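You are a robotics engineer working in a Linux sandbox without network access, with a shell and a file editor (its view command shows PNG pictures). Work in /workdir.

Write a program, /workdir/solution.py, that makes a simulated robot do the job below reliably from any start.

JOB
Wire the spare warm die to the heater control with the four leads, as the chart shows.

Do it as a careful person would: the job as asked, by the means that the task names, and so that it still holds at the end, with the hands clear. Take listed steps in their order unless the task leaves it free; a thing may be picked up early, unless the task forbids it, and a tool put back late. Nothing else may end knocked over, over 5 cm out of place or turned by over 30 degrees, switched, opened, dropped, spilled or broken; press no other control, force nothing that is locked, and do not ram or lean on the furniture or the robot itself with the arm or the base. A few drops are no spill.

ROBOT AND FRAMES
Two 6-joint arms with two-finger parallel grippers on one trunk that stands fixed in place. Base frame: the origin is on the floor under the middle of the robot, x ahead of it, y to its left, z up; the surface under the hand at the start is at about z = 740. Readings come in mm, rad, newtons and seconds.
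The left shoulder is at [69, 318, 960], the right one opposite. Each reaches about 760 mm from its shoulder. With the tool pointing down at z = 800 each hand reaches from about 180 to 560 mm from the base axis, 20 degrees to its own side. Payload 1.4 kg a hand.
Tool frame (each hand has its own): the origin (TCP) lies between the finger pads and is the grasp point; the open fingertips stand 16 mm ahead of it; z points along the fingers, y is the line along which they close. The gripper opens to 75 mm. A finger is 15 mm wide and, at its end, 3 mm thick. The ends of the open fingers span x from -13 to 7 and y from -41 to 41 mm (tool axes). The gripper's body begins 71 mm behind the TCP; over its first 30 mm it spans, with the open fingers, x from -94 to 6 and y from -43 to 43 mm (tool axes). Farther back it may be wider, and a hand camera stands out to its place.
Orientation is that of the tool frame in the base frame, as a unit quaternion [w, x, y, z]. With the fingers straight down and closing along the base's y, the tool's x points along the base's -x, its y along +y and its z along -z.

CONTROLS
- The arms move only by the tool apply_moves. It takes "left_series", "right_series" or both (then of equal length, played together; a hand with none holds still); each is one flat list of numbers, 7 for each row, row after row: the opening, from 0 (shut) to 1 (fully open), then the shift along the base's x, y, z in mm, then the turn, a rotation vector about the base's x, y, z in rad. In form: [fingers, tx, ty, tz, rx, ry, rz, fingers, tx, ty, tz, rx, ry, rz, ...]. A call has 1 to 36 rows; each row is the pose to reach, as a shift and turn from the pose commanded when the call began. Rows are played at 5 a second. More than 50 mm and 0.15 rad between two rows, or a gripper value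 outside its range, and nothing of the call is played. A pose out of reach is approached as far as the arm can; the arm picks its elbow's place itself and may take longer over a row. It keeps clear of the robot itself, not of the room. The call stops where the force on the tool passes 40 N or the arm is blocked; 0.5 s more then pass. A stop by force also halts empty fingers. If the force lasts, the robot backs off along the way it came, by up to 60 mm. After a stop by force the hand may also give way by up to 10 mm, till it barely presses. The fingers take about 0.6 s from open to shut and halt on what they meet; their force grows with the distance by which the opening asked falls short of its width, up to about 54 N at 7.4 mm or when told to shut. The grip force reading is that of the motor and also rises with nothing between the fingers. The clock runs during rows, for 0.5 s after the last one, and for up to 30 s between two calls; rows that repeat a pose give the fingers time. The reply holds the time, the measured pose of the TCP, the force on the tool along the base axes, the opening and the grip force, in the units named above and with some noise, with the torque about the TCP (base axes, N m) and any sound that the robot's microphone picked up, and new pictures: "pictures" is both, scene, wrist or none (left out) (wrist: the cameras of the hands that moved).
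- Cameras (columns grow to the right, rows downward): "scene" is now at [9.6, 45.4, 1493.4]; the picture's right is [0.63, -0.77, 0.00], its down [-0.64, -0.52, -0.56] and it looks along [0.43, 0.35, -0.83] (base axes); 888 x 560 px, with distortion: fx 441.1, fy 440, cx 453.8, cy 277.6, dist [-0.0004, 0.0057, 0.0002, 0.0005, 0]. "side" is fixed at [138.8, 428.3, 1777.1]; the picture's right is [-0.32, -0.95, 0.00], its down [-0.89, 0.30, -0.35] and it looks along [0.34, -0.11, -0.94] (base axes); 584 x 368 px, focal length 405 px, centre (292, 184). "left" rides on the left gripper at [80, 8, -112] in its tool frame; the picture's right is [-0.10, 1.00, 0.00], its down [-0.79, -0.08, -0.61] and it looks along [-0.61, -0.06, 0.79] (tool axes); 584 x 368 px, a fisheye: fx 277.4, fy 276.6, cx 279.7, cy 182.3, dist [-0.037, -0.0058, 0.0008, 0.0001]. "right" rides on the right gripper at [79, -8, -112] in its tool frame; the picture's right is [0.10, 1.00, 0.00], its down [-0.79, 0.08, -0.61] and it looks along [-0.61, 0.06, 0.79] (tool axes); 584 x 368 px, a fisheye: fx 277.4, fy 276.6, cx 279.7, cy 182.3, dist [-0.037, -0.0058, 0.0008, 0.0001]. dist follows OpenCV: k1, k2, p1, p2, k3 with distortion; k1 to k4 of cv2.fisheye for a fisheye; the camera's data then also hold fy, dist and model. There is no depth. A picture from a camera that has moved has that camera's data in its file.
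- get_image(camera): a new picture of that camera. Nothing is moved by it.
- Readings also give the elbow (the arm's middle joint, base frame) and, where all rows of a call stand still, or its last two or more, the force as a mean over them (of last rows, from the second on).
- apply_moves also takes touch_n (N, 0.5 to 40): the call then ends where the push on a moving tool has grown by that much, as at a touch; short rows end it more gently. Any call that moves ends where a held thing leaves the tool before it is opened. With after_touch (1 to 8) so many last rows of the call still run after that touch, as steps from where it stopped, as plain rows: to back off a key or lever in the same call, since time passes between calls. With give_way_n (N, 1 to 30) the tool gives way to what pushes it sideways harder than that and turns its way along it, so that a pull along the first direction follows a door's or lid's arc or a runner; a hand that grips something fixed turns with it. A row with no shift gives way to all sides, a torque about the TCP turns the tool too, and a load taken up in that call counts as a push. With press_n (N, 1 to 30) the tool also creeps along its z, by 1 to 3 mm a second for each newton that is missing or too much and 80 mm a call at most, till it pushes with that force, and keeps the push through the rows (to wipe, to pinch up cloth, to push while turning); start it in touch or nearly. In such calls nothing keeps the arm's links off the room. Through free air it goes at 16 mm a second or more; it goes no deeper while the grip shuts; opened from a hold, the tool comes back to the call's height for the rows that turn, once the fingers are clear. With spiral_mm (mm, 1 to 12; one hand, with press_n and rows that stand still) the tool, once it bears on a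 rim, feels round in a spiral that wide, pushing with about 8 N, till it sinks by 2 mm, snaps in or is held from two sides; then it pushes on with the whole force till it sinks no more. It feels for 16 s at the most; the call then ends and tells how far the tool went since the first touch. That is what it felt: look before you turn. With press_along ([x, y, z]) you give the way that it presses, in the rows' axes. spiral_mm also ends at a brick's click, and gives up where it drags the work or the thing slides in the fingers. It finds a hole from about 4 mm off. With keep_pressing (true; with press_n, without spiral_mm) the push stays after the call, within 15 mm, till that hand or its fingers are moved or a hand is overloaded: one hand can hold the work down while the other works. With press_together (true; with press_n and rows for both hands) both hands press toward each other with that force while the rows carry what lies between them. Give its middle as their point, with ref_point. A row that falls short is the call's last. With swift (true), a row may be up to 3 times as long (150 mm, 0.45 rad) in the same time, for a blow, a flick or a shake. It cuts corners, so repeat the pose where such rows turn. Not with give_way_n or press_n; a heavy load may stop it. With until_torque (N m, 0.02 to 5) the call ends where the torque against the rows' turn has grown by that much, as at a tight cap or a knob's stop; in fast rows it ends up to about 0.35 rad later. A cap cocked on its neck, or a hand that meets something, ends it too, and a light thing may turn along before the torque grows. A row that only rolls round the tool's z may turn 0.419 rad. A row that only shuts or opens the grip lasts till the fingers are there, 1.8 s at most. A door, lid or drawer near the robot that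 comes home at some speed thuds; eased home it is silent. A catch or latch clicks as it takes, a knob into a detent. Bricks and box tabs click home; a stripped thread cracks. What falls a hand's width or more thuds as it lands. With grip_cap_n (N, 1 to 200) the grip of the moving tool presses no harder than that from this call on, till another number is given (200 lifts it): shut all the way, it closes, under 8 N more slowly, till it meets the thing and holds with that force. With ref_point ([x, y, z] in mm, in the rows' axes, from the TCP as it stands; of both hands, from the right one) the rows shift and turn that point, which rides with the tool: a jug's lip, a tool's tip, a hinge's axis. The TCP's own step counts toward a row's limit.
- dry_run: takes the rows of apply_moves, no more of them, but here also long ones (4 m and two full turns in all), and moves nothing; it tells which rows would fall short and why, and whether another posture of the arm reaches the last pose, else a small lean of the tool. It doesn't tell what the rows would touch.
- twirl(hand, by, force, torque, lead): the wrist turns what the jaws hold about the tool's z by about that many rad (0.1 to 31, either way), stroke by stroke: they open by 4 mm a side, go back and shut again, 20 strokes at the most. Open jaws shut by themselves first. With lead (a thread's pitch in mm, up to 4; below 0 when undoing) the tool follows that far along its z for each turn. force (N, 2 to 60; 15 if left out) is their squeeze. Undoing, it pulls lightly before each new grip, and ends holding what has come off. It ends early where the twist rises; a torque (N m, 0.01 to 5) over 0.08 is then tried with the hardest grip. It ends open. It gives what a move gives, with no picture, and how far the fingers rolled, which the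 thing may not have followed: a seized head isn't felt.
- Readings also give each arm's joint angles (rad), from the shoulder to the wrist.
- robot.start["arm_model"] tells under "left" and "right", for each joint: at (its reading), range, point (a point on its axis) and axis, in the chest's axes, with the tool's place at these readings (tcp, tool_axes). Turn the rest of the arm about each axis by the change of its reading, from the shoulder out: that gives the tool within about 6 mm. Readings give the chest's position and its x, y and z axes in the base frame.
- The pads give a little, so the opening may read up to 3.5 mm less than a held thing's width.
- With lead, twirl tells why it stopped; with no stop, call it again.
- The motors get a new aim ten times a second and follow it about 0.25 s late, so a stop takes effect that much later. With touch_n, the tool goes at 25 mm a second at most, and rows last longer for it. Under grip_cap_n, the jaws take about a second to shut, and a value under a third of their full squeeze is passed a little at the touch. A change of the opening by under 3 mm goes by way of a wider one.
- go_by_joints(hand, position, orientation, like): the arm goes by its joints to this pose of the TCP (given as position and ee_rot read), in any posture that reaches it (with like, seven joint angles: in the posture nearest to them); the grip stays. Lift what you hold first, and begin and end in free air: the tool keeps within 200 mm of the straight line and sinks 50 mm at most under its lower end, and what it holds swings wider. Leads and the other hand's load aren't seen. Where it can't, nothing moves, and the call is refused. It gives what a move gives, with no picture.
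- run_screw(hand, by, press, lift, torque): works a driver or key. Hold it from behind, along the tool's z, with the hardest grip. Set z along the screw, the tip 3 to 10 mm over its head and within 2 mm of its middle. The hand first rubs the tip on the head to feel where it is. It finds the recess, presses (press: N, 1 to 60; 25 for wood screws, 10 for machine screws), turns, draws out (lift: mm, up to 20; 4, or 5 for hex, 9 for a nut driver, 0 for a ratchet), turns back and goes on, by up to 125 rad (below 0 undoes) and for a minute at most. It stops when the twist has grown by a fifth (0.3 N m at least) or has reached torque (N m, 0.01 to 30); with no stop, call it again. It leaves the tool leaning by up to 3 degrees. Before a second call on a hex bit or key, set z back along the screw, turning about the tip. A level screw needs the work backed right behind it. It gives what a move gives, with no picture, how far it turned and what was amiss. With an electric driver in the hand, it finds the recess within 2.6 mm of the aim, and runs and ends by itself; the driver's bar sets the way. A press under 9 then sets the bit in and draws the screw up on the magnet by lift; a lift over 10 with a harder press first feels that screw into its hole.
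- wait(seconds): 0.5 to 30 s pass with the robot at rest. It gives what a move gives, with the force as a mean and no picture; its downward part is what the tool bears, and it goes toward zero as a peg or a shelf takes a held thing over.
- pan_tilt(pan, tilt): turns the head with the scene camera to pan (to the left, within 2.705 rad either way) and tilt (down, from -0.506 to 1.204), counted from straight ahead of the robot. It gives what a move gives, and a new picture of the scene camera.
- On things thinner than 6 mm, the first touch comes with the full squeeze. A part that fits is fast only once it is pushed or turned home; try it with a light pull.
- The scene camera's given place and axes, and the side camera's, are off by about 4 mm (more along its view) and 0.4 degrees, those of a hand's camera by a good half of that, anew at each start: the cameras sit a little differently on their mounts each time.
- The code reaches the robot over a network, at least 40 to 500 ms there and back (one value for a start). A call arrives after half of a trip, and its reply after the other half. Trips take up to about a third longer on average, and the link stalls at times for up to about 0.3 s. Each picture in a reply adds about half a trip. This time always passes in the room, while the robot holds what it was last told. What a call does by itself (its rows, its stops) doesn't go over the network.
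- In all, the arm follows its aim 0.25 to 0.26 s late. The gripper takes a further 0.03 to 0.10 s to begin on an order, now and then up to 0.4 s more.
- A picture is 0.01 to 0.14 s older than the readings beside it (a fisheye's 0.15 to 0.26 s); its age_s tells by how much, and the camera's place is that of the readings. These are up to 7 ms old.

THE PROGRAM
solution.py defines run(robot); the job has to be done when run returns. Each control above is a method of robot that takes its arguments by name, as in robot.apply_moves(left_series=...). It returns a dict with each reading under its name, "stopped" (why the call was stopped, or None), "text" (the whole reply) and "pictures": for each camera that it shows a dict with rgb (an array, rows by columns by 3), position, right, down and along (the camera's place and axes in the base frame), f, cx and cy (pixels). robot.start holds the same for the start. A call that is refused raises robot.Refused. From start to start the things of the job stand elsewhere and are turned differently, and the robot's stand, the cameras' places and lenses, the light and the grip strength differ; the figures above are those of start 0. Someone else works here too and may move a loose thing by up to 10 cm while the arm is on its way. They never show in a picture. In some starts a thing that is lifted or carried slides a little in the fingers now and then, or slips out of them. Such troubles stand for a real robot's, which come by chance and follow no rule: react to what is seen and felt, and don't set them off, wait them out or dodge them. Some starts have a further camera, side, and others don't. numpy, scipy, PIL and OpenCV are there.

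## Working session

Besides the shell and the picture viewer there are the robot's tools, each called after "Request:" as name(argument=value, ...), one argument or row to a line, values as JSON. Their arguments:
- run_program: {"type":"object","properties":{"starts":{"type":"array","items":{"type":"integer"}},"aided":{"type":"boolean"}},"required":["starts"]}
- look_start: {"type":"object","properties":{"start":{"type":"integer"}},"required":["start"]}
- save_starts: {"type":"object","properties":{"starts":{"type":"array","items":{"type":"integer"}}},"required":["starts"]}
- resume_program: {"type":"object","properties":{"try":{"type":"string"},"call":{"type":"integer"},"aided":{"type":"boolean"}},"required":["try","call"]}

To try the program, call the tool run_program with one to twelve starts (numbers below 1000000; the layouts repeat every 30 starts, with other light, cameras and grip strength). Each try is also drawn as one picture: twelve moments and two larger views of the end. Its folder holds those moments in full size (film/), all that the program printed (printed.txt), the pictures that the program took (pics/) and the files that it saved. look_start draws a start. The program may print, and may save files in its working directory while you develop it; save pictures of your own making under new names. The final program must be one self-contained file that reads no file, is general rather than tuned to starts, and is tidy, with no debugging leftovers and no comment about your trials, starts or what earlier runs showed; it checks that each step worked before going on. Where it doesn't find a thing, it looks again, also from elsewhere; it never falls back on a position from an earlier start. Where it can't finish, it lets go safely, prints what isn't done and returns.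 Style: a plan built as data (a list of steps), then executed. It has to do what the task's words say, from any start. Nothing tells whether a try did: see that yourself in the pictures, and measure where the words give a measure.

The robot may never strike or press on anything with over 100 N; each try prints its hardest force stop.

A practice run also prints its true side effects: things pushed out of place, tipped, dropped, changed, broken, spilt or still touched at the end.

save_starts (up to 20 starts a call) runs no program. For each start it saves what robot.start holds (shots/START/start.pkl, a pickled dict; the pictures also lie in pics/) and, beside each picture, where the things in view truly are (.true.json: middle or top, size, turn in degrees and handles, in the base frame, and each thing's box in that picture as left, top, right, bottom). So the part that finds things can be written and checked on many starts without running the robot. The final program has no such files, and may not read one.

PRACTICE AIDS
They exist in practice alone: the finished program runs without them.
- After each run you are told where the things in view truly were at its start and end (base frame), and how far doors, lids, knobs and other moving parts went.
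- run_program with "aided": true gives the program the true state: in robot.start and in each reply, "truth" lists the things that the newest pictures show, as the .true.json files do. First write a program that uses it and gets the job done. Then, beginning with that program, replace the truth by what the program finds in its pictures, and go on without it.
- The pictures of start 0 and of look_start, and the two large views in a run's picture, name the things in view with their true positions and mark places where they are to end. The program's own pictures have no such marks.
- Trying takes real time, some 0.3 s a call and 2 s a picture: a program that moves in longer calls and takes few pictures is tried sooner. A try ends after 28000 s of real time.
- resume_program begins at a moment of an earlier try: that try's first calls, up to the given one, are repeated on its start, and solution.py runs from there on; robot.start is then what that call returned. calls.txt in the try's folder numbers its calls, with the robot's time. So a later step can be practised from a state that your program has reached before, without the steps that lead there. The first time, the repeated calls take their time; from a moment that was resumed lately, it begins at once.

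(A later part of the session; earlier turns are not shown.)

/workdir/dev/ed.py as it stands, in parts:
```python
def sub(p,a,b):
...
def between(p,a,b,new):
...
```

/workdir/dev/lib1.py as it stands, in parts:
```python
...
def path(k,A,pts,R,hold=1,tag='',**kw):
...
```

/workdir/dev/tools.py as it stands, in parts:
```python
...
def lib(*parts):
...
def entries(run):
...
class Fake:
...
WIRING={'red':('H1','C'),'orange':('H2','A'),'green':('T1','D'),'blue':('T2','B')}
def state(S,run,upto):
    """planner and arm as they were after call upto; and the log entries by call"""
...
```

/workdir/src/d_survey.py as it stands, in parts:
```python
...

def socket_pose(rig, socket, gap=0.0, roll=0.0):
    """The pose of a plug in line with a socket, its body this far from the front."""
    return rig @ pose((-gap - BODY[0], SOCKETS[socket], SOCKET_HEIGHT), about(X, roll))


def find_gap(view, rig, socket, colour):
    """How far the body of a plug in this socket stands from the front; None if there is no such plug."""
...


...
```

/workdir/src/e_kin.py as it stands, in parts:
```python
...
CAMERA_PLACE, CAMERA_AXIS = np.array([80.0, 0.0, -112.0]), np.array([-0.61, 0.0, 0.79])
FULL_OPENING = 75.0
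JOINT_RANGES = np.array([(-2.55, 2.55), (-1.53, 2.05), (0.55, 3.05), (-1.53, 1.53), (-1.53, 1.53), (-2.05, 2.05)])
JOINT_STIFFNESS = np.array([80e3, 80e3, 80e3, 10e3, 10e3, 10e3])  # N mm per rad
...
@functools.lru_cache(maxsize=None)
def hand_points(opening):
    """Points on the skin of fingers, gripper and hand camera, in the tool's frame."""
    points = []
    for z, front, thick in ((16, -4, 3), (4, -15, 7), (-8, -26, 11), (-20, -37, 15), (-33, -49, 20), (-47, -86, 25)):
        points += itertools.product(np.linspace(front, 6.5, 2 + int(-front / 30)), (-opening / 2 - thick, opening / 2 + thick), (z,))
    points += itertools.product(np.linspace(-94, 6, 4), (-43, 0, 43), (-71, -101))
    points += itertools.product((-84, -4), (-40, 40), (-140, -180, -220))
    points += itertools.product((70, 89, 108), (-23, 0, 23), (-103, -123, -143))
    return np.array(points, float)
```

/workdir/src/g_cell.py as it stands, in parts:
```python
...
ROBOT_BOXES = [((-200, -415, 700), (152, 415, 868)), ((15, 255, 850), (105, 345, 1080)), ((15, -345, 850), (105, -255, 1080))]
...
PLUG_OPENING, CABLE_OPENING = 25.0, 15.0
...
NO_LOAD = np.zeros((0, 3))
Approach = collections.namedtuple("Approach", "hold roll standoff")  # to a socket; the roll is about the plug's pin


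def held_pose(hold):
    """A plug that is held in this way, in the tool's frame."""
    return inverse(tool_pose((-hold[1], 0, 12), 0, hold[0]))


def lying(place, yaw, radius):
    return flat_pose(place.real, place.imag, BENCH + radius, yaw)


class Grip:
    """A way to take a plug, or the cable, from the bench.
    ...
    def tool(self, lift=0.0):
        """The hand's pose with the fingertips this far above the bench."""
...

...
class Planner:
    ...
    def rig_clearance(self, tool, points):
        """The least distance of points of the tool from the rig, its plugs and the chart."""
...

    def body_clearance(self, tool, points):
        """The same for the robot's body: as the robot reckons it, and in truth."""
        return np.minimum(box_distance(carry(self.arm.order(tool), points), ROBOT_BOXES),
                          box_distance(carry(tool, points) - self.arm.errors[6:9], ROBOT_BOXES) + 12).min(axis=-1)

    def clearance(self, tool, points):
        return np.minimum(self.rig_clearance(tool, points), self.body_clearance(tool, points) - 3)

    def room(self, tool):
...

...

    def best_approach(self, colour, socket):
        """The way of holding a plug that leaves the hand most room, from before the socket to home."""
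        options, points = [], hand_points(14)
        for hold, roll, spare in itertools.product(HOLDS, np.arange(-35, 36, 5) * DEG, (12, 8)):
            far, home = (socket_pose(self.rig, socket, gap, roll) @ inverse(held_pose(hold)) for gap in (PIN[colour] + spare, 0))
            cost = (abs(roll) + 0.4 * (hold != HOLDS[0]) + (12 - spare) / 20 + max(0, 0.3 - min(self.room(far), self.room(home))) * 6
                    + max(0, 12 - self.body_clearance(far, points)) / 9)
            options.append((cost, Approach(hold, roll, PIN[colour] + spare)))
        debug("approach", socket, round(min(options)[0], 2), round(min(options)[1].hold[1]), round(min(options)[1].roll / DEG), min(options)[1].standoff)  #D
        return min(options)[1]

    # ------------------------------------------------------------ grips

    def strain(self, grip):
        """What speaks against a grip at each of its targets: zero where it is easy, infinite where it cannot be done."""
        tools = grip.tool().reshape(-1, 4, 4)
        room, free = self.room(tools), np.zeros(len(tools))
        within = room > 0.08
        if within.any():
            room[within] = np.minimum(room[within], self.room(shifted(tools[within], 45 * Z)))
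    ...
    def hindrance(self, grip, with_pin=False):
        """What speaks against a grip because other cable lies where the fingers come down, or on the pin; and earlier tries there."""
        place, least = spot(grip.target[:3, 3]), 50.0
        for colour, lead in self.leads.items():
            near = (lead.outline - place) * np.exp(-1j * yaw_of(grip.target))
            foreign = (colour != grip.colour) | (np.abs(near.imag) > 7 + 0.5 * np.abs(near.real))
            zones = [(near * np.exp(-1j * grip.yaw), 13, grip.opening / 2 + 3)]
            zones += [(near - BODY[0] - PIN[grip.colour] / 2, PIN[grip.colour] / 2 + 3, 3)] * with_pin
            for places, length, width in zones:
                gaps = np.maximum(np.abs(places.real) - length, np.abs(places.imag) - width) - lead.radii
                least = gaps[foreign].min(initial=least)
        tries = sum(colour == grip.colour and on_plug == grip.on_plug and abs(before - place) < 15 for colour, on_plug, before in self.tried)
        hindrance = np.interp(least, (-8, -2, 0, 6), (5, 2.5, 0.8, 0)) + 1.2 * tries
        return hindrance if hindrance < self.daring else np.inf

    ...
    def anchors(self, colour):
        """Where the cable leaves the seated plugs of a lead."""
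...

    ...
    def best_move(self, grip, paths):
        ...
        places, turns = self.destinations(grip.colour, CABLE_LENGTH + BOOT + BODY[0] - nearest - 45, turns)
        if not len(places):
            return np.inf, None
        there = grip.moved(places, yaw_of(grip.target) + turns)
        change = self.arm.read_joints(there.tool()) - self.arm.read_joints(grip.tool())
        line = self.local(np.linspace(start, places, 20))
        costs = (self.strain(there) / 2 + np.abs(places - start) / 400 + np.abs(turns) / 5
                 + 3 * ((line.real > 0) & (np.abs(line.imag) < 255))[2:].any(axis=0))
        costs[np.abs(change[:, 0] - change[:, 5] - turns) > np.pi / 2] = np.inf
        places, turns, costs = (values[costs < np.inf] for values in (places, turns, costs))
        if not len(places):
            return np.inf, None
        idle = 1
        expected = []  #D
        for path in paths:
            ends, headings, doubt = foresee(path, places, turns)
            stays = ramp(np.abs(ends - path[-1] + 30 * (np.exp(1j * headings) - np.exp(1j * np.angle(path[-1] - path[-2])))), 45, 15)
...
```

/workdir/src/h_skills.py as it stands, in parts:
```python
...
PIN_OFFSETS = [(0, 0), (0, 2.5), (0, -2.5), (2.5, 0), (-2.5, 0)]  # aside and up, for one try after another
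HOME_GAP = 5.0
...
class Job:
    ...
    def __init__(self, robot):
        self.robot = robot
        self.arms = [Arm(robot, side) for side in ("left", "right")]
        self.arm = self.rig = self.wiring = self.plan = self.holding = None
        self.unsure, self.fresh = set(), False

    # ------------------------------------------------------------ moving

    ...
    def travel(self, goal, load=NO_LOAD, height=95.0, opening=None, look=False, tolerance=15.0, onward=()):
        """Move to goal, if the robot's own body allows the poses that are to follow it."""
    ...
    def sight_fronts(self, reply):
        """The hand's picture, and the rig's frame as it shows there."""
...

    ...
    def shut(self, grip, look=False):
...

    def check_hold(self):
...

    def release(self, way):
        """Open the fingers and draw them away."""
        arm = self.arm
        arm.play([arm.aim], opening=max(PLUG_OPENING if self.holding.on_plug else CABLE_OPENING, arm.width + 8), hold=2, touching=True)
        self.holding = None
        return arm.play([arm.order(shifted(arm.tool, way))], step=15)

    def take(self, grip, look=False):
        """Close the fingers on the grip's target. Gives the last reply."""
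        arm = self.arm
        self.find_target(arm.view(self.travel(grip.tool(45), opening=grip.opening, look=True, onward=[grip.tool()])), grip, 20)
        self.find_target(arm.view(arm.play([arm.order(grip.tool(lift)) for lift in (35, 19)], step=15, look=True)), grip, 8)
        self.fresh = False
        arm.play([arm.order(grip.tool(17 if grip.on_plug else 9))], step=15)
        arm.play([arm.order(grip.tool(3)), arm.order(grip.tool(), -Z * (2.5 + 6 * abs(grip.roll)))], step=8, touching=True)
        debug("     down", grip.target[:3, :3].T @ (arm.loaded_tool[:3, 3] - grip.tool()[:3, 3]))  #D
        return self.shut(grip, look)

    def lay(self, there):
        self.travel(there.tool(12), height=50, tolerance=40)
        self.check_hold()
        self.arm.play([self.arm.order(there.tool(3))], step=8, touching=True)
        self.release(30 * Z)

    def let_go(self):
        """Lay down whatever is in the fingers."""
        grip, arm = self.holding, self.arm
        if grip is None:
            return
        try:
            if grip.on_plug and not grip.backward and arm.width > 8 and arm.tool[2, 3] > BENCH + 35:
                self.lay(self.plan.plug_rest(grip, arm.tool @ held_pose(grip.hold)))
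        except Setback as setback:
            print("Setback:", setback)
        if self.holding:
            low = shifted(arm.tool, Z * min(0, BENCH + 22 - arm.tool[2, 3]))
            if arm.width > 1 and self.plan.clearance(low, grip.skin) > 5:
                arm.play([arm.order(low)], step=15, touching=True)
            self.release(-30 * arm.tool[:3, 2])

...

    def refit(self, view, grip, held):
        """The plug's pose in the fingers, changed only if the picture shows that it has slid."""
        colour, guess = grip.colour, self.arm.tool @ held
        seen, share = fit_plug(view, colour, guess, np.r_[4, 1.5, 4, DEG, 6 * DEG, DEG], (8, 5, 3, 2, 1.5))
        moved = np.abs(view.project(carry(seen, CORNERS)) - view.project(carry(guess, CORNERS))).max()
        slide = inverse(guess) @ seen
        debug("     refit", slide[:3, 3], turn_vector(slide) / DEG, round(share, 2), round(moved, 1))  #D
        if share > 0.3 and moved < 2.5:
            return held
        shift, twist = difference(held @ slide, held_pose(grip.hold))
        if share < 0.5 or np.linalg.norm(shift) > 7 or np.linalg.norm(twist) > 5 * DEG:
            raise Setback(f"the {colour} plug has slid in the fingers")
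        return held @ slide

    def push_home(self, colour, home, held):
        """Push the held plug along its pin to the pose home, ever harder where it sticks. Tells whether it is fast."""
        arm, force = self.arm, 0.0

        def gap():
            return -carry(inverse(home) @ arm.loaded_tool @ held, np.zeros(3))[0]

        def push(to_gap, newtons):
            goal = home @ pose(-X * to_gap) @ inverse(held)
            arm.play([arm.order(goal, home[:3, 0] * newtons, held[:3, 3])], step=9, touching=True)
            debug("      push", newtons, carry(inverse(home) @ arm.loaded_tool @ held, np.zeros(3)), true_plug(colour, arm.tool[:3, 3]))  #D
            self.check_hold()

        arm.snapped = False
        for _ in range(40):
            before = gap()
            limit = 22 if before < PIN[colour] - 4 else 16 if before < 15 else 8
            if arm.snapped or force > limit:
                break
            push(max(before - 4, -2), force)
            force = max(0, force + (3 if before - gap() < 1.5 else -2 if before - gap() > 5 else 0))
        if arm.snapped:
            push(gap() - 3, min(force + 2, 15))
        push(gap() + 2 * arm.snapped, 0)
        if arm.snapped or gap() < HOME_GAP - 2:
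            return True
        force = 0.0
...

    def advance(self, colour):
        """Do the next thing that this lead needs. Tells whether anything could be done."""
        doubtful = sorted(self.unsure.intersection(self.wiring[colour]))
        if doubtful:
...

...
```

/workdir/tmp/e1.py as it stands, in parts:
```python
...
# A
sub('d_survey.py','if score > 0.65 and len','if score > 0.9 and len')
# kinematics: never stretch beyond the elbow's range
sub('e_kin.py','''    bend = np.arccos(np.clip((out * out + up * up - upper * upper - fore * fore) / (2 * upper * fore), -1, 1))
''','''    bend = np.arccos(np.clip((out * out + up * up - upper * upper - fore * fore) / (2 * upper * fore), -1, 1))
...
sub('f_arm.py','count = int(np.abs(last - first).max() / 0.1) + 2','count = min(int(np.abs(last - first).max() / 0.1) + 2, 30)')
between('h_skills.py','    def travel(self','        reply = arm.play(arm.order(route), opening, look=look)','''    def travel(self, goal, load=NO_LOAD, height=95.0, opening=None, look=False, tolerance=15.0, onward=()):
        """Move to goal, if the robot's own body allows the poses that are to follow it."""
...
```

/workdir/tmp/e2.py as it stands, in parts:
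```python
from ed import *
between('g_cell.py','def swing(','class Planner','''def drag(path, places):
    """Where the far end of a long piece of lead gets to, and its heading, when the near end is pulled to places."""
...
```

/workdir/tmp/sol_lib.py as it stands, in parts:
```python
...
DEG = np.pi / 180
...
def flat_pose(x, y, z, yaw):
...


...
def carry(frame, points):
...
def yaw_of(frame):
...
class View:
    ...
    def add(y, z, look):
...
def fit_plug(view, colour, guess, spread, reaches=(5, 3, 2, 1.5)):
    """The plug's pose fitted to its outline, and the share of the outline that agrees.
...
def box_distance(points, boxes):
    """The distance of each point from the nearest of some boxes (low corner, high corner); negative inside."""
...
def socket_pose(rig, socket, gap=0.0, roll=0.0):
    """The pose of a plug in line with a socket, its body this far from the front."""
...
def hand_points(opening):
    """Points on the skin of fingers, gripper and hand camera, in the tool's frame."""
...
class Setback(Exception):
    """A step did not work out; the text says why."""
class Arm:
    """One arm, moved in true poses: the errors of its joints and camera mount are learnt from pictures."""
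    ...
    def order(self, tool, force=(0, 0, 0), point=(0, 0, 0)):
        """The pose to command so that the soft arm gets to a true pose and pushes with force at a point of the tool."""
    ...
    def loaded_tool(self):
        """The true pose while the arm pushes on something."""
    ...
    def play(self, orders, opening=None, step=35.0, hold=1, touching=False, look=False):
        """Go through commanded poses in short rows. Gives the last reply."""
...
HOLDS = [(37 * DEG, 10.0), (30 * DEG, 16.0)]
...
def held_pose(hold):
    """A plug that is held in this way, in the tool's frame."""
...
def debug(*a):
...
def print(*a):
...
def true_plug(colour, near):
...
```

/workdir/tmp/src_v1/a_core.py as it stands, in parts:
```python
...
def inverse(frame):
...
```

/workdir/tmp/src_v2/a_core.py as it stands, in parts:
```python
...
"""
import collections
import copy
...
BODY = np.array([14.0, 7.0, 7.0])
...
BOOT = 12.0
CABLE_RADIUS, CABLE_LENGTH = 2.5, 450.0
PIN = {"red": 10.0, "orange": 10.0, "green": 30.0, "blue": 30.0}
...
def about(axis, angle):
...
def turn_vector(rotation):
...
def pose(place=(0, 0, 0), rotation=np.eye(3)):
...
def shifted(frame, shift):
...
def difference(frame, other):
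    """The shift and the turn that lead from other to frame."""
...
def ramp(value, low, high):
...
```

```bash
cd /workdir; cat > tmp/t7.py <<'E'
import sys,re; sys.path.insert(0,'dev')
from tools import *
S=lib(); DEG=S.DEG; np.set_printoptions(precision=1,suppress=True,linewidth=190)
def dense(op):
    L=np.array(((16, -4, 3), (4, -15, 7), (-8, -26, 11), (-20, -37, 15), (-33, -49, 20), (-47, -86, 25)),float); out=[]
    for s in np.linspace(0,5,51):
        z,f,t=(np.interp(s,range(6),L[:,i]) for i in range(3)); out+=[(f,y*(op/2+t),z) for y in(-1,1)]+[(f,y*op/2,z) for y in(-1,1)]
    return np.r_[out,S.hand_points(op)]
D=dense(13)
for n in (281,283,285,287,297,300,304,318,336,352):
    p,arm,log=state(S,'024_start15',n); tr=[t for t in log[n][2]['truth'] if t['name']=='red plug' and t['centre'][0]<300][0]
    T=S.inverse(p.rig)@arm.tool; d=S.box_distance(S.carry(T,D),S.RIG_BOXES); print(n,'%.1f'%d.min(),D[d.argmin()],S.carry(T,D[d.argmin()]),log[n][2]['left_contact_force'],log[n][2]['left_moment'],tr['centre'])
rig=S.flat_pose(430,260.5,740,45*DEG); P=S.hand_points(14); cam=P[:,0]>50
for pitch,ahead in ((45,6),(37,10),(37,16),(33,14),(30,16),(26,18),(22,20)):
    out=[]
    for roll in (0,10,20,30,40):
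        far,home=(S.socket_pose(rig,'H1',g,roll*DEG)@S.inverse(S.held_pose((pitch*DEG,ahead))) for g in (18,0))
        d=S.box_distance(S.carry(S.inverse(rig)@home,D),S.RIG_BOXES).min()
        out.append('%3.0f/%3.0f/%3.0f'%(d,*(S.box_distance(S.carry(t,P),S.ROBOT_BOXES).min() for t in (far,home))))
    print(pitch,ahead,' | '.join(out))
# spread of the camera's reading error in that pose over the calibrations so far
for d in sorted(glob.glob('runs/0[12][0-9]_start*')):
    run=d.split('/')[-1]
    if int(run[:3])<19: continue
    for n,t,e in entries(run):
        if t=='start': arm=S.Arm(Fake(e),'left')
        if t=='survey':
            arm.errors=e[1].copy(); foot=arm.errors[6:9].copy(); arm.errors[6:9]=0
            far=S.socket_pose(rig,'H1',18,20*DEG)@S.inverse(S.held_pose(S.HOLDS[0])); c=(108,23,-143)
            print(run,'cam reading-true',S.carry(arm.order(far),c)-S.carry(far,c),'tcp',arm.order(far)[:3,3]-far[:3,3],'foot',foot,'rig',e[0][:2,3],'%.1f'%(S.yaw_of(e[0])/DEG)); break
E
python3 tmp/t7.py
```

```text
281 -0.8 [-74.9 -30.  -42.8] [  1.6 118.5 100.2] [-1.8, -2.8, 0.2] [0.08, -0.41, -0.21] [277.0, 378.0, 786.0]
283 -1.1 [-71.2 -29.5 -41.4] [  2.3 120.   99.9] [-6.6, -6.0, 1.9] [0.2, -0.74, -0.4] [279.0, 380.0, 788.0]
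285 -0.5 [-67.5 -29.  -40. ] [  0.5 121.6  98.4] [-12.4, -7.3, 0.5] [0.1, -0.61, -0.32] [279.0, 380.0, 788.0]
287 -1.7 [-67.5 -29.  -40. ] [  1.9 121.3  99.3] [-21.9, -9.6, 1.2] [0.24, -0.86, -0.73] [279.0, 380.0, 788.0]
297 -0.6 [-71.2 -29.5 -41.4] [  2.1 119.3 100.4] [-1.1, -3.4, 1.0] [0.13, -0.29, -0.15] [280.0, 379.0, 788.0]
300 -1.5 [-67.5 -29.  -40. ] [  1.5 120.8  99.2] [-12.5, -8.5, 2.2] [0.11, -0.89, -0.48] [279.0, 379.0, 789.0]
304 -0.8 [-63.8 -28.5 -38.6] [  0.8 121.8  98.2] [-19.9, -17.4, 2.3] [-0.06, -0.82, -0.46] [279.0, 379.0, 789.0]
318 -1.7 [-71.2 -29.5 -41.4] [  2.2 115.6  99.3] [-11.8, -10.1, 3.3] [0.3, -0.88, -0.73] [280.0, 378.0, 789.0]
336 -0.7 [-71.2 -29.5 -41.4] [  2.9 118.5 100.3] [-12.1, -9.4, 1.6] [-0.05, -1.32, -0.79] [280.0, 378.0, 786.0]
352 -0.6 [-71.2 -29.5 -41.4] [  3.  114.7 100.4] [-12.8, -7.5, 2.6] [0.06, -0.8, -0.51] [282.0, 377.0, 789.0]
45 6   6/-26/-13 |   6/-21/ -8 |   6/-16/ -3 |   4/-11/  2 |  -2/ -5/  7
37 10   6/-22/-12 |   5/-17/ -5 |   3/ -9/  3 |  -2/ -1/ 11 |  -8/  7/ 19
37 16  12/-22/-17 |  11/-19/ -9 |   8/-14/ -1 |   2/ -5/  7 |  -4/  2/ 15
33 14   7/-17/-10 |   6/-10/ -3 |   3/ -6/  6 |  -2/  3/ 16 |  -9/ 12/ 25
30 16   6/-17/ -4 |   5/ -9/  2 |   2/ -1/ 10 |  -3/  7/ 20 | -11/ 15/ 28
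26 18   4/ -9/ -3 |   3/ -5/  7 |  -1/  4/ 16 |  -6/ 13/ 26 | -13/ 20/ 33
22 20   3/ -8/  3 |   1/  0/ 11 |  -3/  9/ 21 |  -8/ 17/ 30 | -16/ 26/ 39
019_start13 cam reading-true [-3.3  4.9  7. ] tcp [-1.2  0.3  2.3] foot [3.5 9.2 8. ] rig [545.6 340.7] 0.1
019_start15 cam reading-true [17.3 -4.4 -7. ] tcp [16.1 -0.7 -1.3] foot [22.  14.9 -2.2] rig [437.  275.9] 44.1
019_start19 cam reading-true [ 20.9  -3.3 -12.8] tcp [23.   0.8  4. ] foot [30.   3.9 -4.6] rig [509.1 191.6] 45.1
019_start2 cam reading-true [ 7.9 -5.8 -4.8] tcp [3.9 0.8 1.1] foot [ 4.5 -2.3  4.4] rig [543.  324.7] -0.9
021_start15 cam reading-true [18.3 -7.5 -6.9] tcp [19.8 -6.   0.3] foot [24.3  6.3  1. ] rig [437.7 275.1] 45.1
021_start19 cam reading-true [ 21.5  -2.8 -11.9] tcp [23.2  1.7  4.5] foot [30.9  5.  -3. ] rig [509.1 191.6] 45.1
022_start19 cam reading-true [ 21.5  -2.8 -11.9] tcp [23.2  1.7  4.5] foot [30.9  5.  -3. ] rig [509.1 191.6] 45.1
023_start15 cam reading-true [18.6 -5.8 -7.6] tcp [17.9 -2.  -0.5] foot [23.  13.3  0.6] rig [437.1 275.9] 44.1
023_start19 cam reading-true [ 21.   -2.4 -12.3] tcp [22.5  2.2  3.9] foot [31.1  6.5 -3.2] rig [509.1 191.6] 45.1
024_start0 cam reading-true [ 2.1  1.4 -1.1] tcp [ 5.4 -1.1  1.4] foot [9.5 5.1 4.5] rig [541.4 336.2] 0.1
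024_start1 cam reading-true [-4.1  0.9  1.8] tcp [-6.5  3.9  3.1] foot [-18.5  -1.9   4. ] rig [528.8 327.2] 0.1
024_start15 cam reading-true [18.7 -5.6 -7.3] tcp [17.7 -1.6 -0.1] foot [23.2 13.7  1.5] rig [437.  275.9] 44.1
024_start19 cam reading-true [ 20.9  -3.1 -12.3] tcp [22.6  1.3  3.8] foot [30.   4.9 -3.6] rig [509.1 191.6] 45.1
```

```bash
cd /workdir; cat > tmp/e3.py <<'E'
from ed import *
between('e_kin.py','def hand_points(','    points += itertools.product(np.linspace(-94','''def hand_points(opening, fineness=1):
    """Points on the skin of fingers, gripper and hand camera, in the tool's frame."""
    points, steps = [], np.linspace(0, len(FINGER) - 1, (len(FINGER) - 1) * fineness + 1)
    for z, front, thick in zip(*(np.interp(steps, range(len(FINGER)), column) for column in FINGER.T)):
        points += itertools.product(np.linspace(front, 6.5, 2 + int(-front / 30)), (-opening / 2 - thick, opening / 2 + thick), (z,))
''')
sub('e_kin.py','''FULL_OPENING = 75.0
''','''FINGER = np.array([(16, -4, 3), (4, -15, 7), (-8, -26, 11), (-20, -37, 15), (-33, -49, 20), (-47, -86, 25)])  # z, least x, thickness
FULL_OPENING = 75.0
''')
between('g_cell.py','Approach = collections','def held_pose','''

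''')
sub('g_cell.py','''def lying(place''','''class Approach:
    """A way into a socket: the hold, the roll about the pin, and how far before the front the pin's tip is aimed.

    Where the robot's body is near, the plug comes in swung aside about its tip, and straightens as it enters.
    """

    def __init__(self, colour, socket, hold, roll, spare, swing):
        self.socket, self.hold, self.roll, self.swing = socket, hold, roll, swing
        self.pin, self.standoff, self.tip = PIN[colour], PIN[colour] + spare, X * (BODY[0] + PIN[colour])

    def plug(self, rig, gap):
        """The plug's pose while its body stands this far from the front."""
        swung = about(Z, self.swing * ramp(gap, self.pin - 8, self.pin))
        return socket_pose(rig, self.socket, gap) @ pose(self.tip, swung) @ pose(-self.tip, about(X, self.roll))


def lying(place''')
between('g_cell.py','    def body_clearance','    def clearance','''    def body_clearance(self, tool, points):
        """The same for the robot's body."""
        return box_distance(carry(self.arm.order(tool), points), ROBOT_BOXES).min(axis=-1)

''')
between('g_cell.py','    def best_approach','    # ------------------------------------------------------------ grips','''    def best_approach(self, colour, socket):
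        """The way of holding a plug that leaves the hand most room, from before the socket to home."""
        best = np.inf, None
        for hold, roll, spare, swing in itertools.product(HOLDS, np.arange(-30, 31, 5) * DEG, (12, 8), np.array([0, 3, 6]) * DEG):
            cost = abs(roll) + 0.4 * (hold != HOLDS[0]) + (12 - spare) / 20 + 6 * swing
            if cost < best[0]:
                approach = Approach(colour, socket, hold, roll, spare, swing)
                tools = np.array([approach.plug(self.rig, gap) for gap in (approach.standoff, approach.pin, 0)]) @ inverse(held_pose(hold))
                cost += (max(0, 0.3 - self.room(tools).min()) * 6 + max(0, 10 - self.body_clearance(tools, hand_points(14)).min()) / 6
                         + max(0, 3 - self.rig_clearance(tools[-1], hand_points(14, 12))) / 2)
                best = min(best, (cost, approach), key=lambda option: option[0])
        debug("approach", socket, round(best[0], 2), best[1].hold[1], round(best[1].roll / DEG), best[1].standoff, round(best[1].swing / DEG))  #D
        return best[1]

''')
sub('d_survey.py','''def socket_pose(rig, socket, gap=0.0, roll=0.0):''','''def socket_pose(rig, socket, gap=0.0):''')
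sub('d_survey.py','''SOCKET_HEIGHT), about(X, roll))''','''SOCKET_HEIGHT))''')
# snags
sub('g_cell.py','''        costs[np.abs(change[:, 0]''','''        for colour, lead in self.leads.items():
            crossings = self.leads[grip.colour].spots[np.abs(self.leads[grip.colour].spots[:, None] - lead.spots).min(axis=1, initial=99) < 12]
            if len(self.anchors(colour)) == 2 and len(crossings):
                span = sum(np.abs(places - anchor) for anchor in self.anchors(colour)) - np.abs(crossings - start).min()
                costs += 3 * ramp(span, CABLE_LENGTH - 30, CABLE_LENGTH + 40)
        costs[np.abs(change[:, 0]''')
between('h_skills.py','    def release(','    def take(','''    def release(self):
        """Open the fingers and lift them away."""
        arm = self.arm
        arm.play([arm.aim], opening=max(PLUG_OPENING if self.holding.on_plug else CABLE_OPENING, arm.width + 8), hold=2, touching=True)
        self.holding, across = None, arm.tool[:3, 1]
        arm.play([arm.order(shifted(arm.tool, 32 * (Z - across * across[2])))], step=15)

''')
sub('h_skills.py','''        arm.play([arm.order(grip.tool(3)), arm.order(grip.tool(), -Z * (2.5 + 6 * abs(grip.roll)))], step=8, touching=True)
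''','''        arm.play([arm.order(grip.tool(self.floor + 3)), arm.order(grip.tool(self.floor), -Z * (2.5 + 6 * abs(grip.roll)))], step=8, touching=True)
        self.floor = (self.floor + np.clip(arm.loaded_tool[2, 3] - grip.tool()[2, 3] - 1, 0, 4)) / 2
''')
sub('h_skills.py','''        self.unsure, self.fresh = set(), False
''','''        self.unsure, self.fresh = set(), False
        self.floor = 1.0  # how much sooner than reckoned the fingertips meet the bench
''')
sub('h_skills.py','''        self.arm.play([self.arm.order(there.tool(3))], step=8, touching=True)
        self.release(30 * Z)''','''        self.arm.play([self.arm.order(there.tool(self.floor + 2))], step=8, touching=True)
        self.release()''')
sub('h_skills.py','''            self.release(-30 * arm.tool[:3, 2])''','''            self.release()''')
between('h_skills.py','    def refit(','    def advance(','''    def refit(self, view, grip, held):
        """The plug's pose in the fingers, as this picture shows it."""
        guess, reaches = self.arm.tool @ held, (8, 5, 3, 2, 1.5)
        seen, share = fit_plug(view, grip.colour, guess, np.r_[1.5, 1, 3, [0.3 * DEG] * 3], reaches)
        tipped, _ = fit_plug(view, grip.colour, guess, np.r_[4, 1.5, 4, DEG, 6 * DEG, DEG], reaches)
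        shift, _ = difference(inverse(self.arm.tool) @ seen, held_pose(grip.hold))
        tilt = turn_vector(inverse(guess) @ tipped)[1]
        debug("     refit", (inverse(guess) @ seen)[:3, 3], round(tilt / DEG, 1), round(share, 2))  #D
        if share < 0.35 or np.linalg.norm(shift) > 8 or not -9 * DEG < tilt < 5 * DEG:
            raise Setback(f"the {grip.colour} plug has slid in the fingers")
        return pose(carry(inverse(self.arm.tool), seen[:3, 3]), held[:3, :3])

    def push_home(self, approach, rig, held):
        """Push the held plug in, ever harder where it sticks, until it snaps; else draw it out. Gives "fast", "out" or "stuck"."""
        arm, force, steer = self.arm, 0.0, np.zeros(3)

        def place():
            """Of the pin's tip, from where it belongs."""
            return carry(inverse(socket_pose(rig, approach.socket)) @ arm.loaded_tool @ held, approach.tip) - approach.tip

        def push(onward, newtons):
            before = place()[0]
            goal = approach.plug(shifted(rig, rig[:3, :3] @ steer), max(-before - onward, -3)) @ inverse(held)
            arm.play([arm.order(goal, rig[:3, 0] * newtons, carry(held, approach.tip))], step=9, touching=True)
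            debug("      push", newtons, place(), steer[1:], true_plug(self.holding.colour, arm.tool[:3, 3]))  #D
            self.check_hold()
            return place()[0] - before

        arm.snapped = False
        for _ in range(40):
            depth = approach.pin + place()[0]
            if arm.snapped or force > (22 if depth > 5 else 16 if approach.pin < 15 else 8):
                break
            if depth < 8:
                steer[1:] = np.clip(steer[1:] - 0.6 * place()[1:], -7, 7)
            gain = push(4, force)
            force = max(0, force + (3 if gain < 1.5 else -2 if gain > 5 else 0))
        if arm.snapped:
            push(3, min(force + 2, 15))
            push(-2, 0)
            return "fast"
        force, steer[1:] = 0.0, 0
        push(0, 0)
        for _ in range(25):
            if -place()[0] > approach.standoff - 3:
                return "out"
            force = force + 3 if push(-6, -force) > -1.5 else force / 2
            if force > 13:
                break
        push(2, 0)
        return "stuck"

    def plug_in(self, grip, socket):
        """Take a plug from the bench and seat it."""
        arm, colour, approach = self.arm, grip.colour, self.plan.approaches[socket]
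        view, meant = arm.view(self.take(grip, look=True)), held_pose(grip.hold)
        guess = arm.tool @ pose(carry(inverse(arm.loaded_tool), grip.target[:3, 3]) * (1, 0, 1), meant[:3, :3])
        plug, share = fit_plug(view, colour, guess, np.r_[1.5, 2, 1.5, [0.3 * DEG] * 3])
        held = pose(carry(inverse(arm.tool), plug[:3, 3]), meant[:3, :3])
        debug("     held", (inverse(meant) @ held)[:3, 3], round(share, 2), "roll", round(approach.roll / DEG))  #D
        if share < 0.35 or np.linalg.norm(held[:3, 3] - meant[:3, 3]) > 8:
            raise Setback(f"the {colour} plug does not sit well in the fingers")
        load = carry(held, np.outer((-BODY[0] - BOOT, BODY[0], BODY[0] + PIN[colour]), X) - BODY[2] * Z)
        reply = self.travel(approach.plug(self.rig, approach.standoff) @ inverse(held), load, height=75, look=True)
        for offset in PIN_OFFSETS:
            self.check_hold()
            view, rig = self.sight_fronts(reply)
            reply, held, rig = None, self.refit(view, grip, held), shifted(rig, rig[:3, 1:3] @ offset)
            for gap in ((approach.standoff + approach.pin + 3) / 2, approach.pin + 3):
                arm.play([arm.order(approach.plug(rig, gap) @ inverse(held))], step=15)
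            self.unsure.add(socket)
            outcome = self.push_home(approach, rig, held)
            if outcome == "stuck":
                self.release()
                raise Setback(f"the {colour} plug sticks in {socket}")
            self.unsure.discard(socket)
            if outcome == "fast":
                self.plan.seated.add(socket)
                self.release()
                return
        raise Setback(f"the {colour} plug did not go into {socket}")

    def inspect(self, colour, socket):
        """Look at a doubtful socket from near, and push a plug home that is only partly in."""
        arm, approach = self.arm, self.plan.approaches[socket]
        was_seated, self.fresh = socket in self.plan.seated, False
        self.plan.seated.discard(socket)
        held = held_pose(approach.hold)

        def hand(rig, gap, lift):
            return approach.plug(rig, gap) @ pose(Z * lift) @ inverse(held)

        view, rig = self.sight_fronts(self.travel(hand(self.rig, 5, 40), opening=PLUG_OPENING, look=True))
        gap = find_gap(view, rig, socket, colour)
        if gap is not None and not (was_seated and gap < HOME_GAP):
            for lift in (28, 18, 0):
                arm.play([arm.order(hand(rig, max(gap, 0), lift))], step=10)
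            self.shut(Grip(colour, socket_pose(rig, socket, gap), hold=approach.hold))
            if self.push_home(approach, rig, held) == "out":
                gap = None
                self.let_go()
            else:
                self.release()
        self.unsure.discard(socket)
        if gap is not None:
            self.plan.seated.add(socket)

''')
E
PYTHONPATH=dev python3 tmp/e3.py; sed -i 's/^import collections$//' src/a_core.py; sed -n 5,10p src/a_core.py; grep -n "collections" src/*.py; cat > tmp/t8.py <<'E'
import sys,re,time; sys.path.insert(0,'dev')
from tools import *
S=lib(); DEG=S.DEG
for run in ('024_start15','024_start19','024_start0'):
    p,arm,log=state(S,run,40); p.seated=set(); t=time.time(); out=[]
    for c in WIRING:
        for s in WIRING[c]:
            a=p.best_approach(c,s); T=np.array([a.plug(p.rig,g) for g in (a.standoff,a.pin,0)])@S.inverse(S.held_pose(a.hold))
            if a.roll or a.swing or a.hold!=S.HOLDS[0]: print(run,s,a.hold[1],round(a.roll/DEG),a.standoff,round(a.swing/DEG),p.body_clearance(T,S.hand_points(14)),p.rig_clearance(T,S.hand_points(14,12)),p.room(T))
    print(time.time()-t)
E
python3 tmp/t8.py;  python3 dev/maps.py 024_start19 455 520 4
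```

```text
body, x along the pin.
"""

import copy
import functools
import itertools
024_start15 H1 10.0 20 22.0 6 [ 6.4 15.   5.7] [16.3  6.7  3.1] [0.4 0.4 0.3]
024_start15 H2 10.0 10 22.0 0 [16.8 25.4 32.6] [25.7 15.3  5.4] [0.3 0.4 0.4]
0.32733917236328125
024_start19 C 10.0 -5 22.0 0 [275.6 284.3 291.5] [29.4 17.4  7.5] [0.4 0.4 0.4]
024_start19 D 10.0 -15 42.0 0 [282.9 291.1 311.5] [48.7 36.8  7. ] [0.3 0.3 0.3]
0.16291213035583496
0.12525510787963867
```

View /workdir/tmp/a.png

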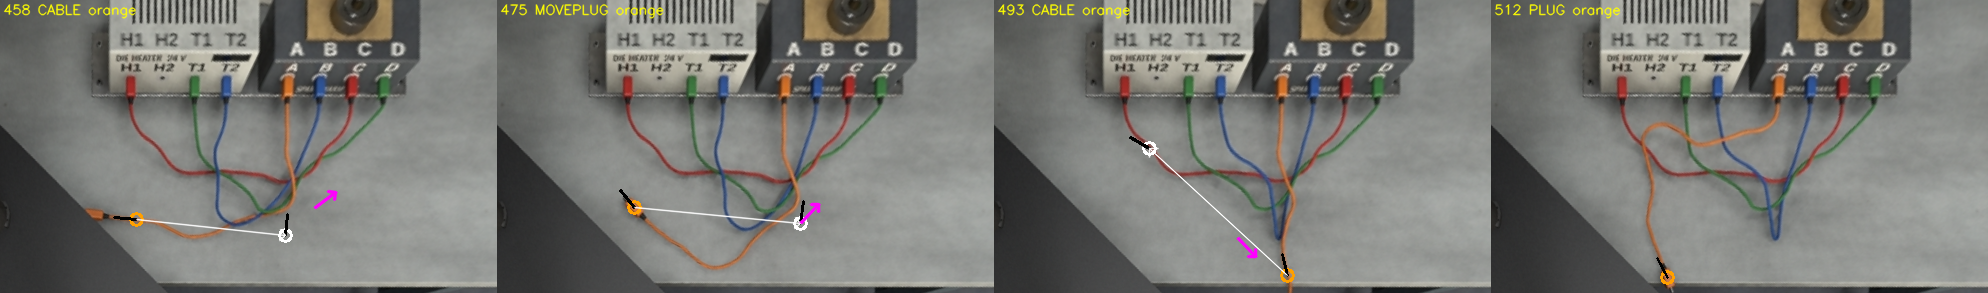

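```bash
cd /workdir; ls src dev tmp | head -120; wc -l src/*.py; cat src/a_core.py
```

```text
dev:
e1.py
e2.py
e3.py
e4.py
e5.py
ed.py
harness.py
lib0.py
lib1.py
maps.py
mk.sh
replan.py
seg
sum.py
tools.py
x1.py
x2.py
x3.py
x4.py

src:
a_core.py
b_fronts.py
c_plugs.py
d_survey.py
d_tchart.py
e_kin.py
f_arm.py
g_cell.py
h_skills.py
i_run.py

tmp:
a.png
b.png
b1.pkl
b1.py
b1.txt
b2.py
ba1.pkl
ba1.py
c.png
c1.py
c2.py
c3.py
c4.py
cam.py
col.py
e1.py
e2.py
e3.py
f1.py
f2.py
fr.npy
g1.py
g2.py
grid.py
k1.py
k2.py
keep.pkl
kin.py
labels.pkl
lay.py
lst.py
m0.png
m1.png
m1.py
m2.png
m2.py
m3.png
m3.py
m4.png
m4.py
mont.py
moves.pkl
p1.py
p2.py
q1.py
q2.py
q3.py
q4.py
q5.py
q6.py
q7.py
q8.py
r1.py
r2.py
r3.py
rect.py
rect2.py
rigs.pkl
scores.pkl
sight.pkl
sol_lib.py
src_v1
src_v2
t1.py
t2.py
t3.py
t4.py
t5.py
t6.py
t7.py
t8.py
x_body.py
  186 src/a_core.py
  119 src/b_fronts.py
   92 src/c_plugs.py
  151 src/d_survey.py
   47 src/d_tchart.py
   62 src/e_kin.py
  132 src/f_arm.py
  380 src/g_cell.py
  376 src/h_skills.py
   37 src/i_run.py
 1582 total
"""Wire the spare warm die to the heater control with four leads, as the chart shows.

Lengths are in mm, poses are 4 x 4 matrices or stacks of them. The rig's frame lies on the bench midway between
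the two box fronts, x into the boxes, y to the left. A plug's frame lies in the middle of its
body, x along the pin.
"""

import copy
import functools
import itertools

import cv2
import numpy as np
from numpy.linalg import inv as inverse
from scipy import ndimage
from scipy.optimize import least_squares
from scipy.sparse.csgraph import dijkstra
from scipy.spatial.transform import Rotation

BENCH = 740.0
X, Y, Z = np.eye(3)
DEG = np.pi / 180

# The parts.
SOCKETS = {"H1": 191.3, "H2": 142.9, "T1": 94.6, "T2": 46.2, "A": -46.3, "B": -94.7, "C": -143.0, "D": -191.3}
SOCKET_HEIGHT = 45.0
BOX_SIZE = (92.0, 208.0)
BOX_MIDDLE = 118.5
BOX_HEIGHTS = {1: 101.0, -1: 83.0}  # the heater on the left, the die holder on the right
RIG_BOXES = [((0, 14, 0), (92, 223, 101)), ((0, -223, 0), (92, -14, 83)), ((25, -145, 0), (80, -90, 130)), ((-4, -252, 0), (96, 252, 6))]
BENCH_EDGE = -300.0
CHART_BOX = ((110, -330, 0), (450, 330, 330))
BODY = np.array([14.0, 7.0, 7.0])
ROUNDING = 2.0
BOOT = 12.0
CABLE_RADIUS, CABLE_LENGTH = 2.5, 450.0
PIN = {"red": 10.0, "orange": 10.0, "green": 30.0, "blue": 30.0}
HUES = {"red": (-28, 13), "orange": (15, 68), "green": (85, 165), "blue": (188, 252)}
VIVID = {"red": 0.36, "orange": 0.36, "green": 0.2, "blue": 0.3}  # chroma over brightness that is surely a lead


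# ---------------------------------------------------------------- geometry

def turn(vector):
    return Rotation.from_rotvec(vector).as_matrix()


def about(axis, angle):
    return turn(np.multiply.outer(angle, axis))


def turn_vector(rotation):
    return Rotation.from_matrix(rotation[:3, :3]).as_rotvec()


def pose(place=(0, 0, 0), rotation=np.eye(3)):
    out = np.zeros(max(np.shape(place)[:-1], np.shape(rotation)[:-2]) + (4, 4))
    out[..., :3, :3], out[..., :3, 3], out[..., 3, 3] = rotation, place, 1
    return out


def flat_pose(x, y, z, yaw):
    return pose(np.stack(np.broadcast_arrays(x, y, z), axis=-1), about(Z, yaw))


def small_pose(step):
    return pose(step[:3], turn(step[3:6]))


def carry(frame, points):
    origin = frame[..., :3, 3] if np.ndim(points) == 1 else frame[..., None, :3, 3]
    return np.asarray(points, float) @ frame[..., :3, :3].swapaxes(-1, -2) + origin


def shifted(frame, shift):
    return pose(frame[..., :3, 3] + shift, frame[..., :3, :3])


def difference(frame, other):
    """The shift and the turn that lead from other to frame."""
    return frame[:3, 3] - other[:3, 3], turn_vector(frame[:3, :3] @ other[:3, :3].T)


def yaw_of(frame):
    return np.arctan2(frame[..., 1, 0], frame[..., 0, 0])


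def spot(points):
    """Places on the bench as complex numbers."""
    return points[..., 0] + 1j * points[..., 1]


def wrap(angle):
    return (angle + np.pi) % (2 * np.pi) - np.pi


def ramp(value, low, high):
    return np.clip((value - low) / (high - low), 0, 1)


def blur(image, sigma):
    return cv2.GaussianBlur(image, (0, 0), sigma)


def sample(image, pixels):
    pixels = np.asarray(pixels, np.float32)
    return cv2.remap(image, pixels[..., 0], pixels[..., 1], cv2.INTER_LINEAR)


def likeness(image, look, noise=3.0):
    """Normalised correlation of look at each place in image; plain areas score low."""
    look = (look - look.mean()) / (look.std() * look.size)
    rows, cols = np.array(image.shape) - look.shape + 1
    mean, square = (cv2.blur(power, look.shape[::-1], anchor=(0, 0))[:rows, :cols] for power in (image, image * image))
    return cv2.matchTemplate(image, look, cv2.TM_CCORR) / np.sqrt(np.maximum(square - mean * mean, 0) + noise ** 2)


def robust_fit(residuals, spread, start=0.0):
    """Parameters that minimise residuals (in sigmas), held near zero by their prior spread."""
    spread = np.asarray(spread, float)

    def cost(change):
        r = residuals(start + change * spread)
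        return np.r_[np.sign(r) * np.sqrt(4 * np.log1p(r * r / 4)), start / spread + change]

    return start + least_squares(cost, np.zeros(len(spread)), method="lm", xtol=1e-5, ftol=1e-5).x * spread


class View:
    """A picture with its lens and the best known pose of its camera."""

    def __init__(self, picture):
        self.rgb = picture["rgb"]
        self.focal = np.array([picture["f"], picture.get("fy", picture["f"])])
        self.centre = np.array([picture["cx"], picture["cy"]])
        self.dist = np.array(picture.get("dist", np.zeros(5)), float)
        self.fisheye = picture.get("model") == "fisheye"
        axes = np.column_stack([picture[key] for key in ("right", "down", "along")])
        self.pose = pose(picture["position"], turn(turn_vector(axes)))
        self.grey = self.rgb.astype(np.float32).mean(axis=2)
        self._colour, self._paints = None, {}

    def project(self, points, camera=None):
        local = carry(inverse(self.pose if camera is None else camera), points)
        k = self.dist
        if self.fisheye:
            radius = np.maximum(np.hypot(local[..., 0], local[..., 1]), 1e-9)
            angle = np.minimum(np.arctan2(radius, local[..., 2]), 1.7)
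            a2 = angle * angle
            plane = local[..., :2] * (angle * (1 + a2 * (k[0] + a2 * (k[1] + a2 * (k[2] + a2 * k[3])))) / radius)[..., None]
        else:
            x, y = (np.clip(local[..., i] / np.maximum(local[..., 2], 1), -2, 2) for i in (0, 1))
            r2 = x * x + y * y
            gain = 1 + r2 * (k[0] + r2 * (k[1] + r2 * k[4]))
            plane = np.stack([x * gain + 2 * k[2] * x * y + k[3] * (r2 + 2 * x * x),
                              y * gain + 2 * k[3] * x * y + k[2] * (r2 + 2 * y * y)], axis=-1)
        return plane * self.focal + self.centre

    def colour(self):
        """Hue, chroma and brightness, with the colour cast taken out."""
        if self._colour is None:
            rgb = blur(self.rgb.astype(np.float32), 0.5)
            top, low = rgb.max(axis=2), rgb.min(axis=2)
            neutral = (top > 70) & (top < 245) & (top - low < 0.27 * top)
            cast = np.median(rgb[neutral] / top[neutral][:, None], axis=0) if neutral.sum() > 200 else np.ones(3)
            rgb = np.minimum(rgb * (cast.max() / cast), 255).astype(np.float32)
            a = rgb[..., 0] - (rgb[..., 1] + rgb[..., 2]) / 2
            b = (rgb[..., 1] - rgb[..., 2]) * 0.866
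            self._colour = np.arctan2(b, a) / DEG, np.hypot(a, b), rgb.max(axis=2)
        return self._colour

    def tint(self, colour):
        """Chroma where the hue is that of this lead, else zero."""
        hue, chroma, _ = self.colour()
        low, high = HUES[colour]
        off = np.abs((hue - (low + high) / 2 + 180) % 360 - 180)
        return (chroma * ramp((high - low) / 2 - off, -2, 3)).astype(np.float32)

    def paint(self, colour):
        """How surely (0 to 1) each pixel shows this lead."""
        if colour not in self._paints:
            share = self.tint(colour) / (np.minimum(self.colour()[2], 170) + 18)
            self._paints[colour] = ramp(share / VIVID[colour], 0.36, 1).astype(np.float32)
        return self._paints[colour]
```

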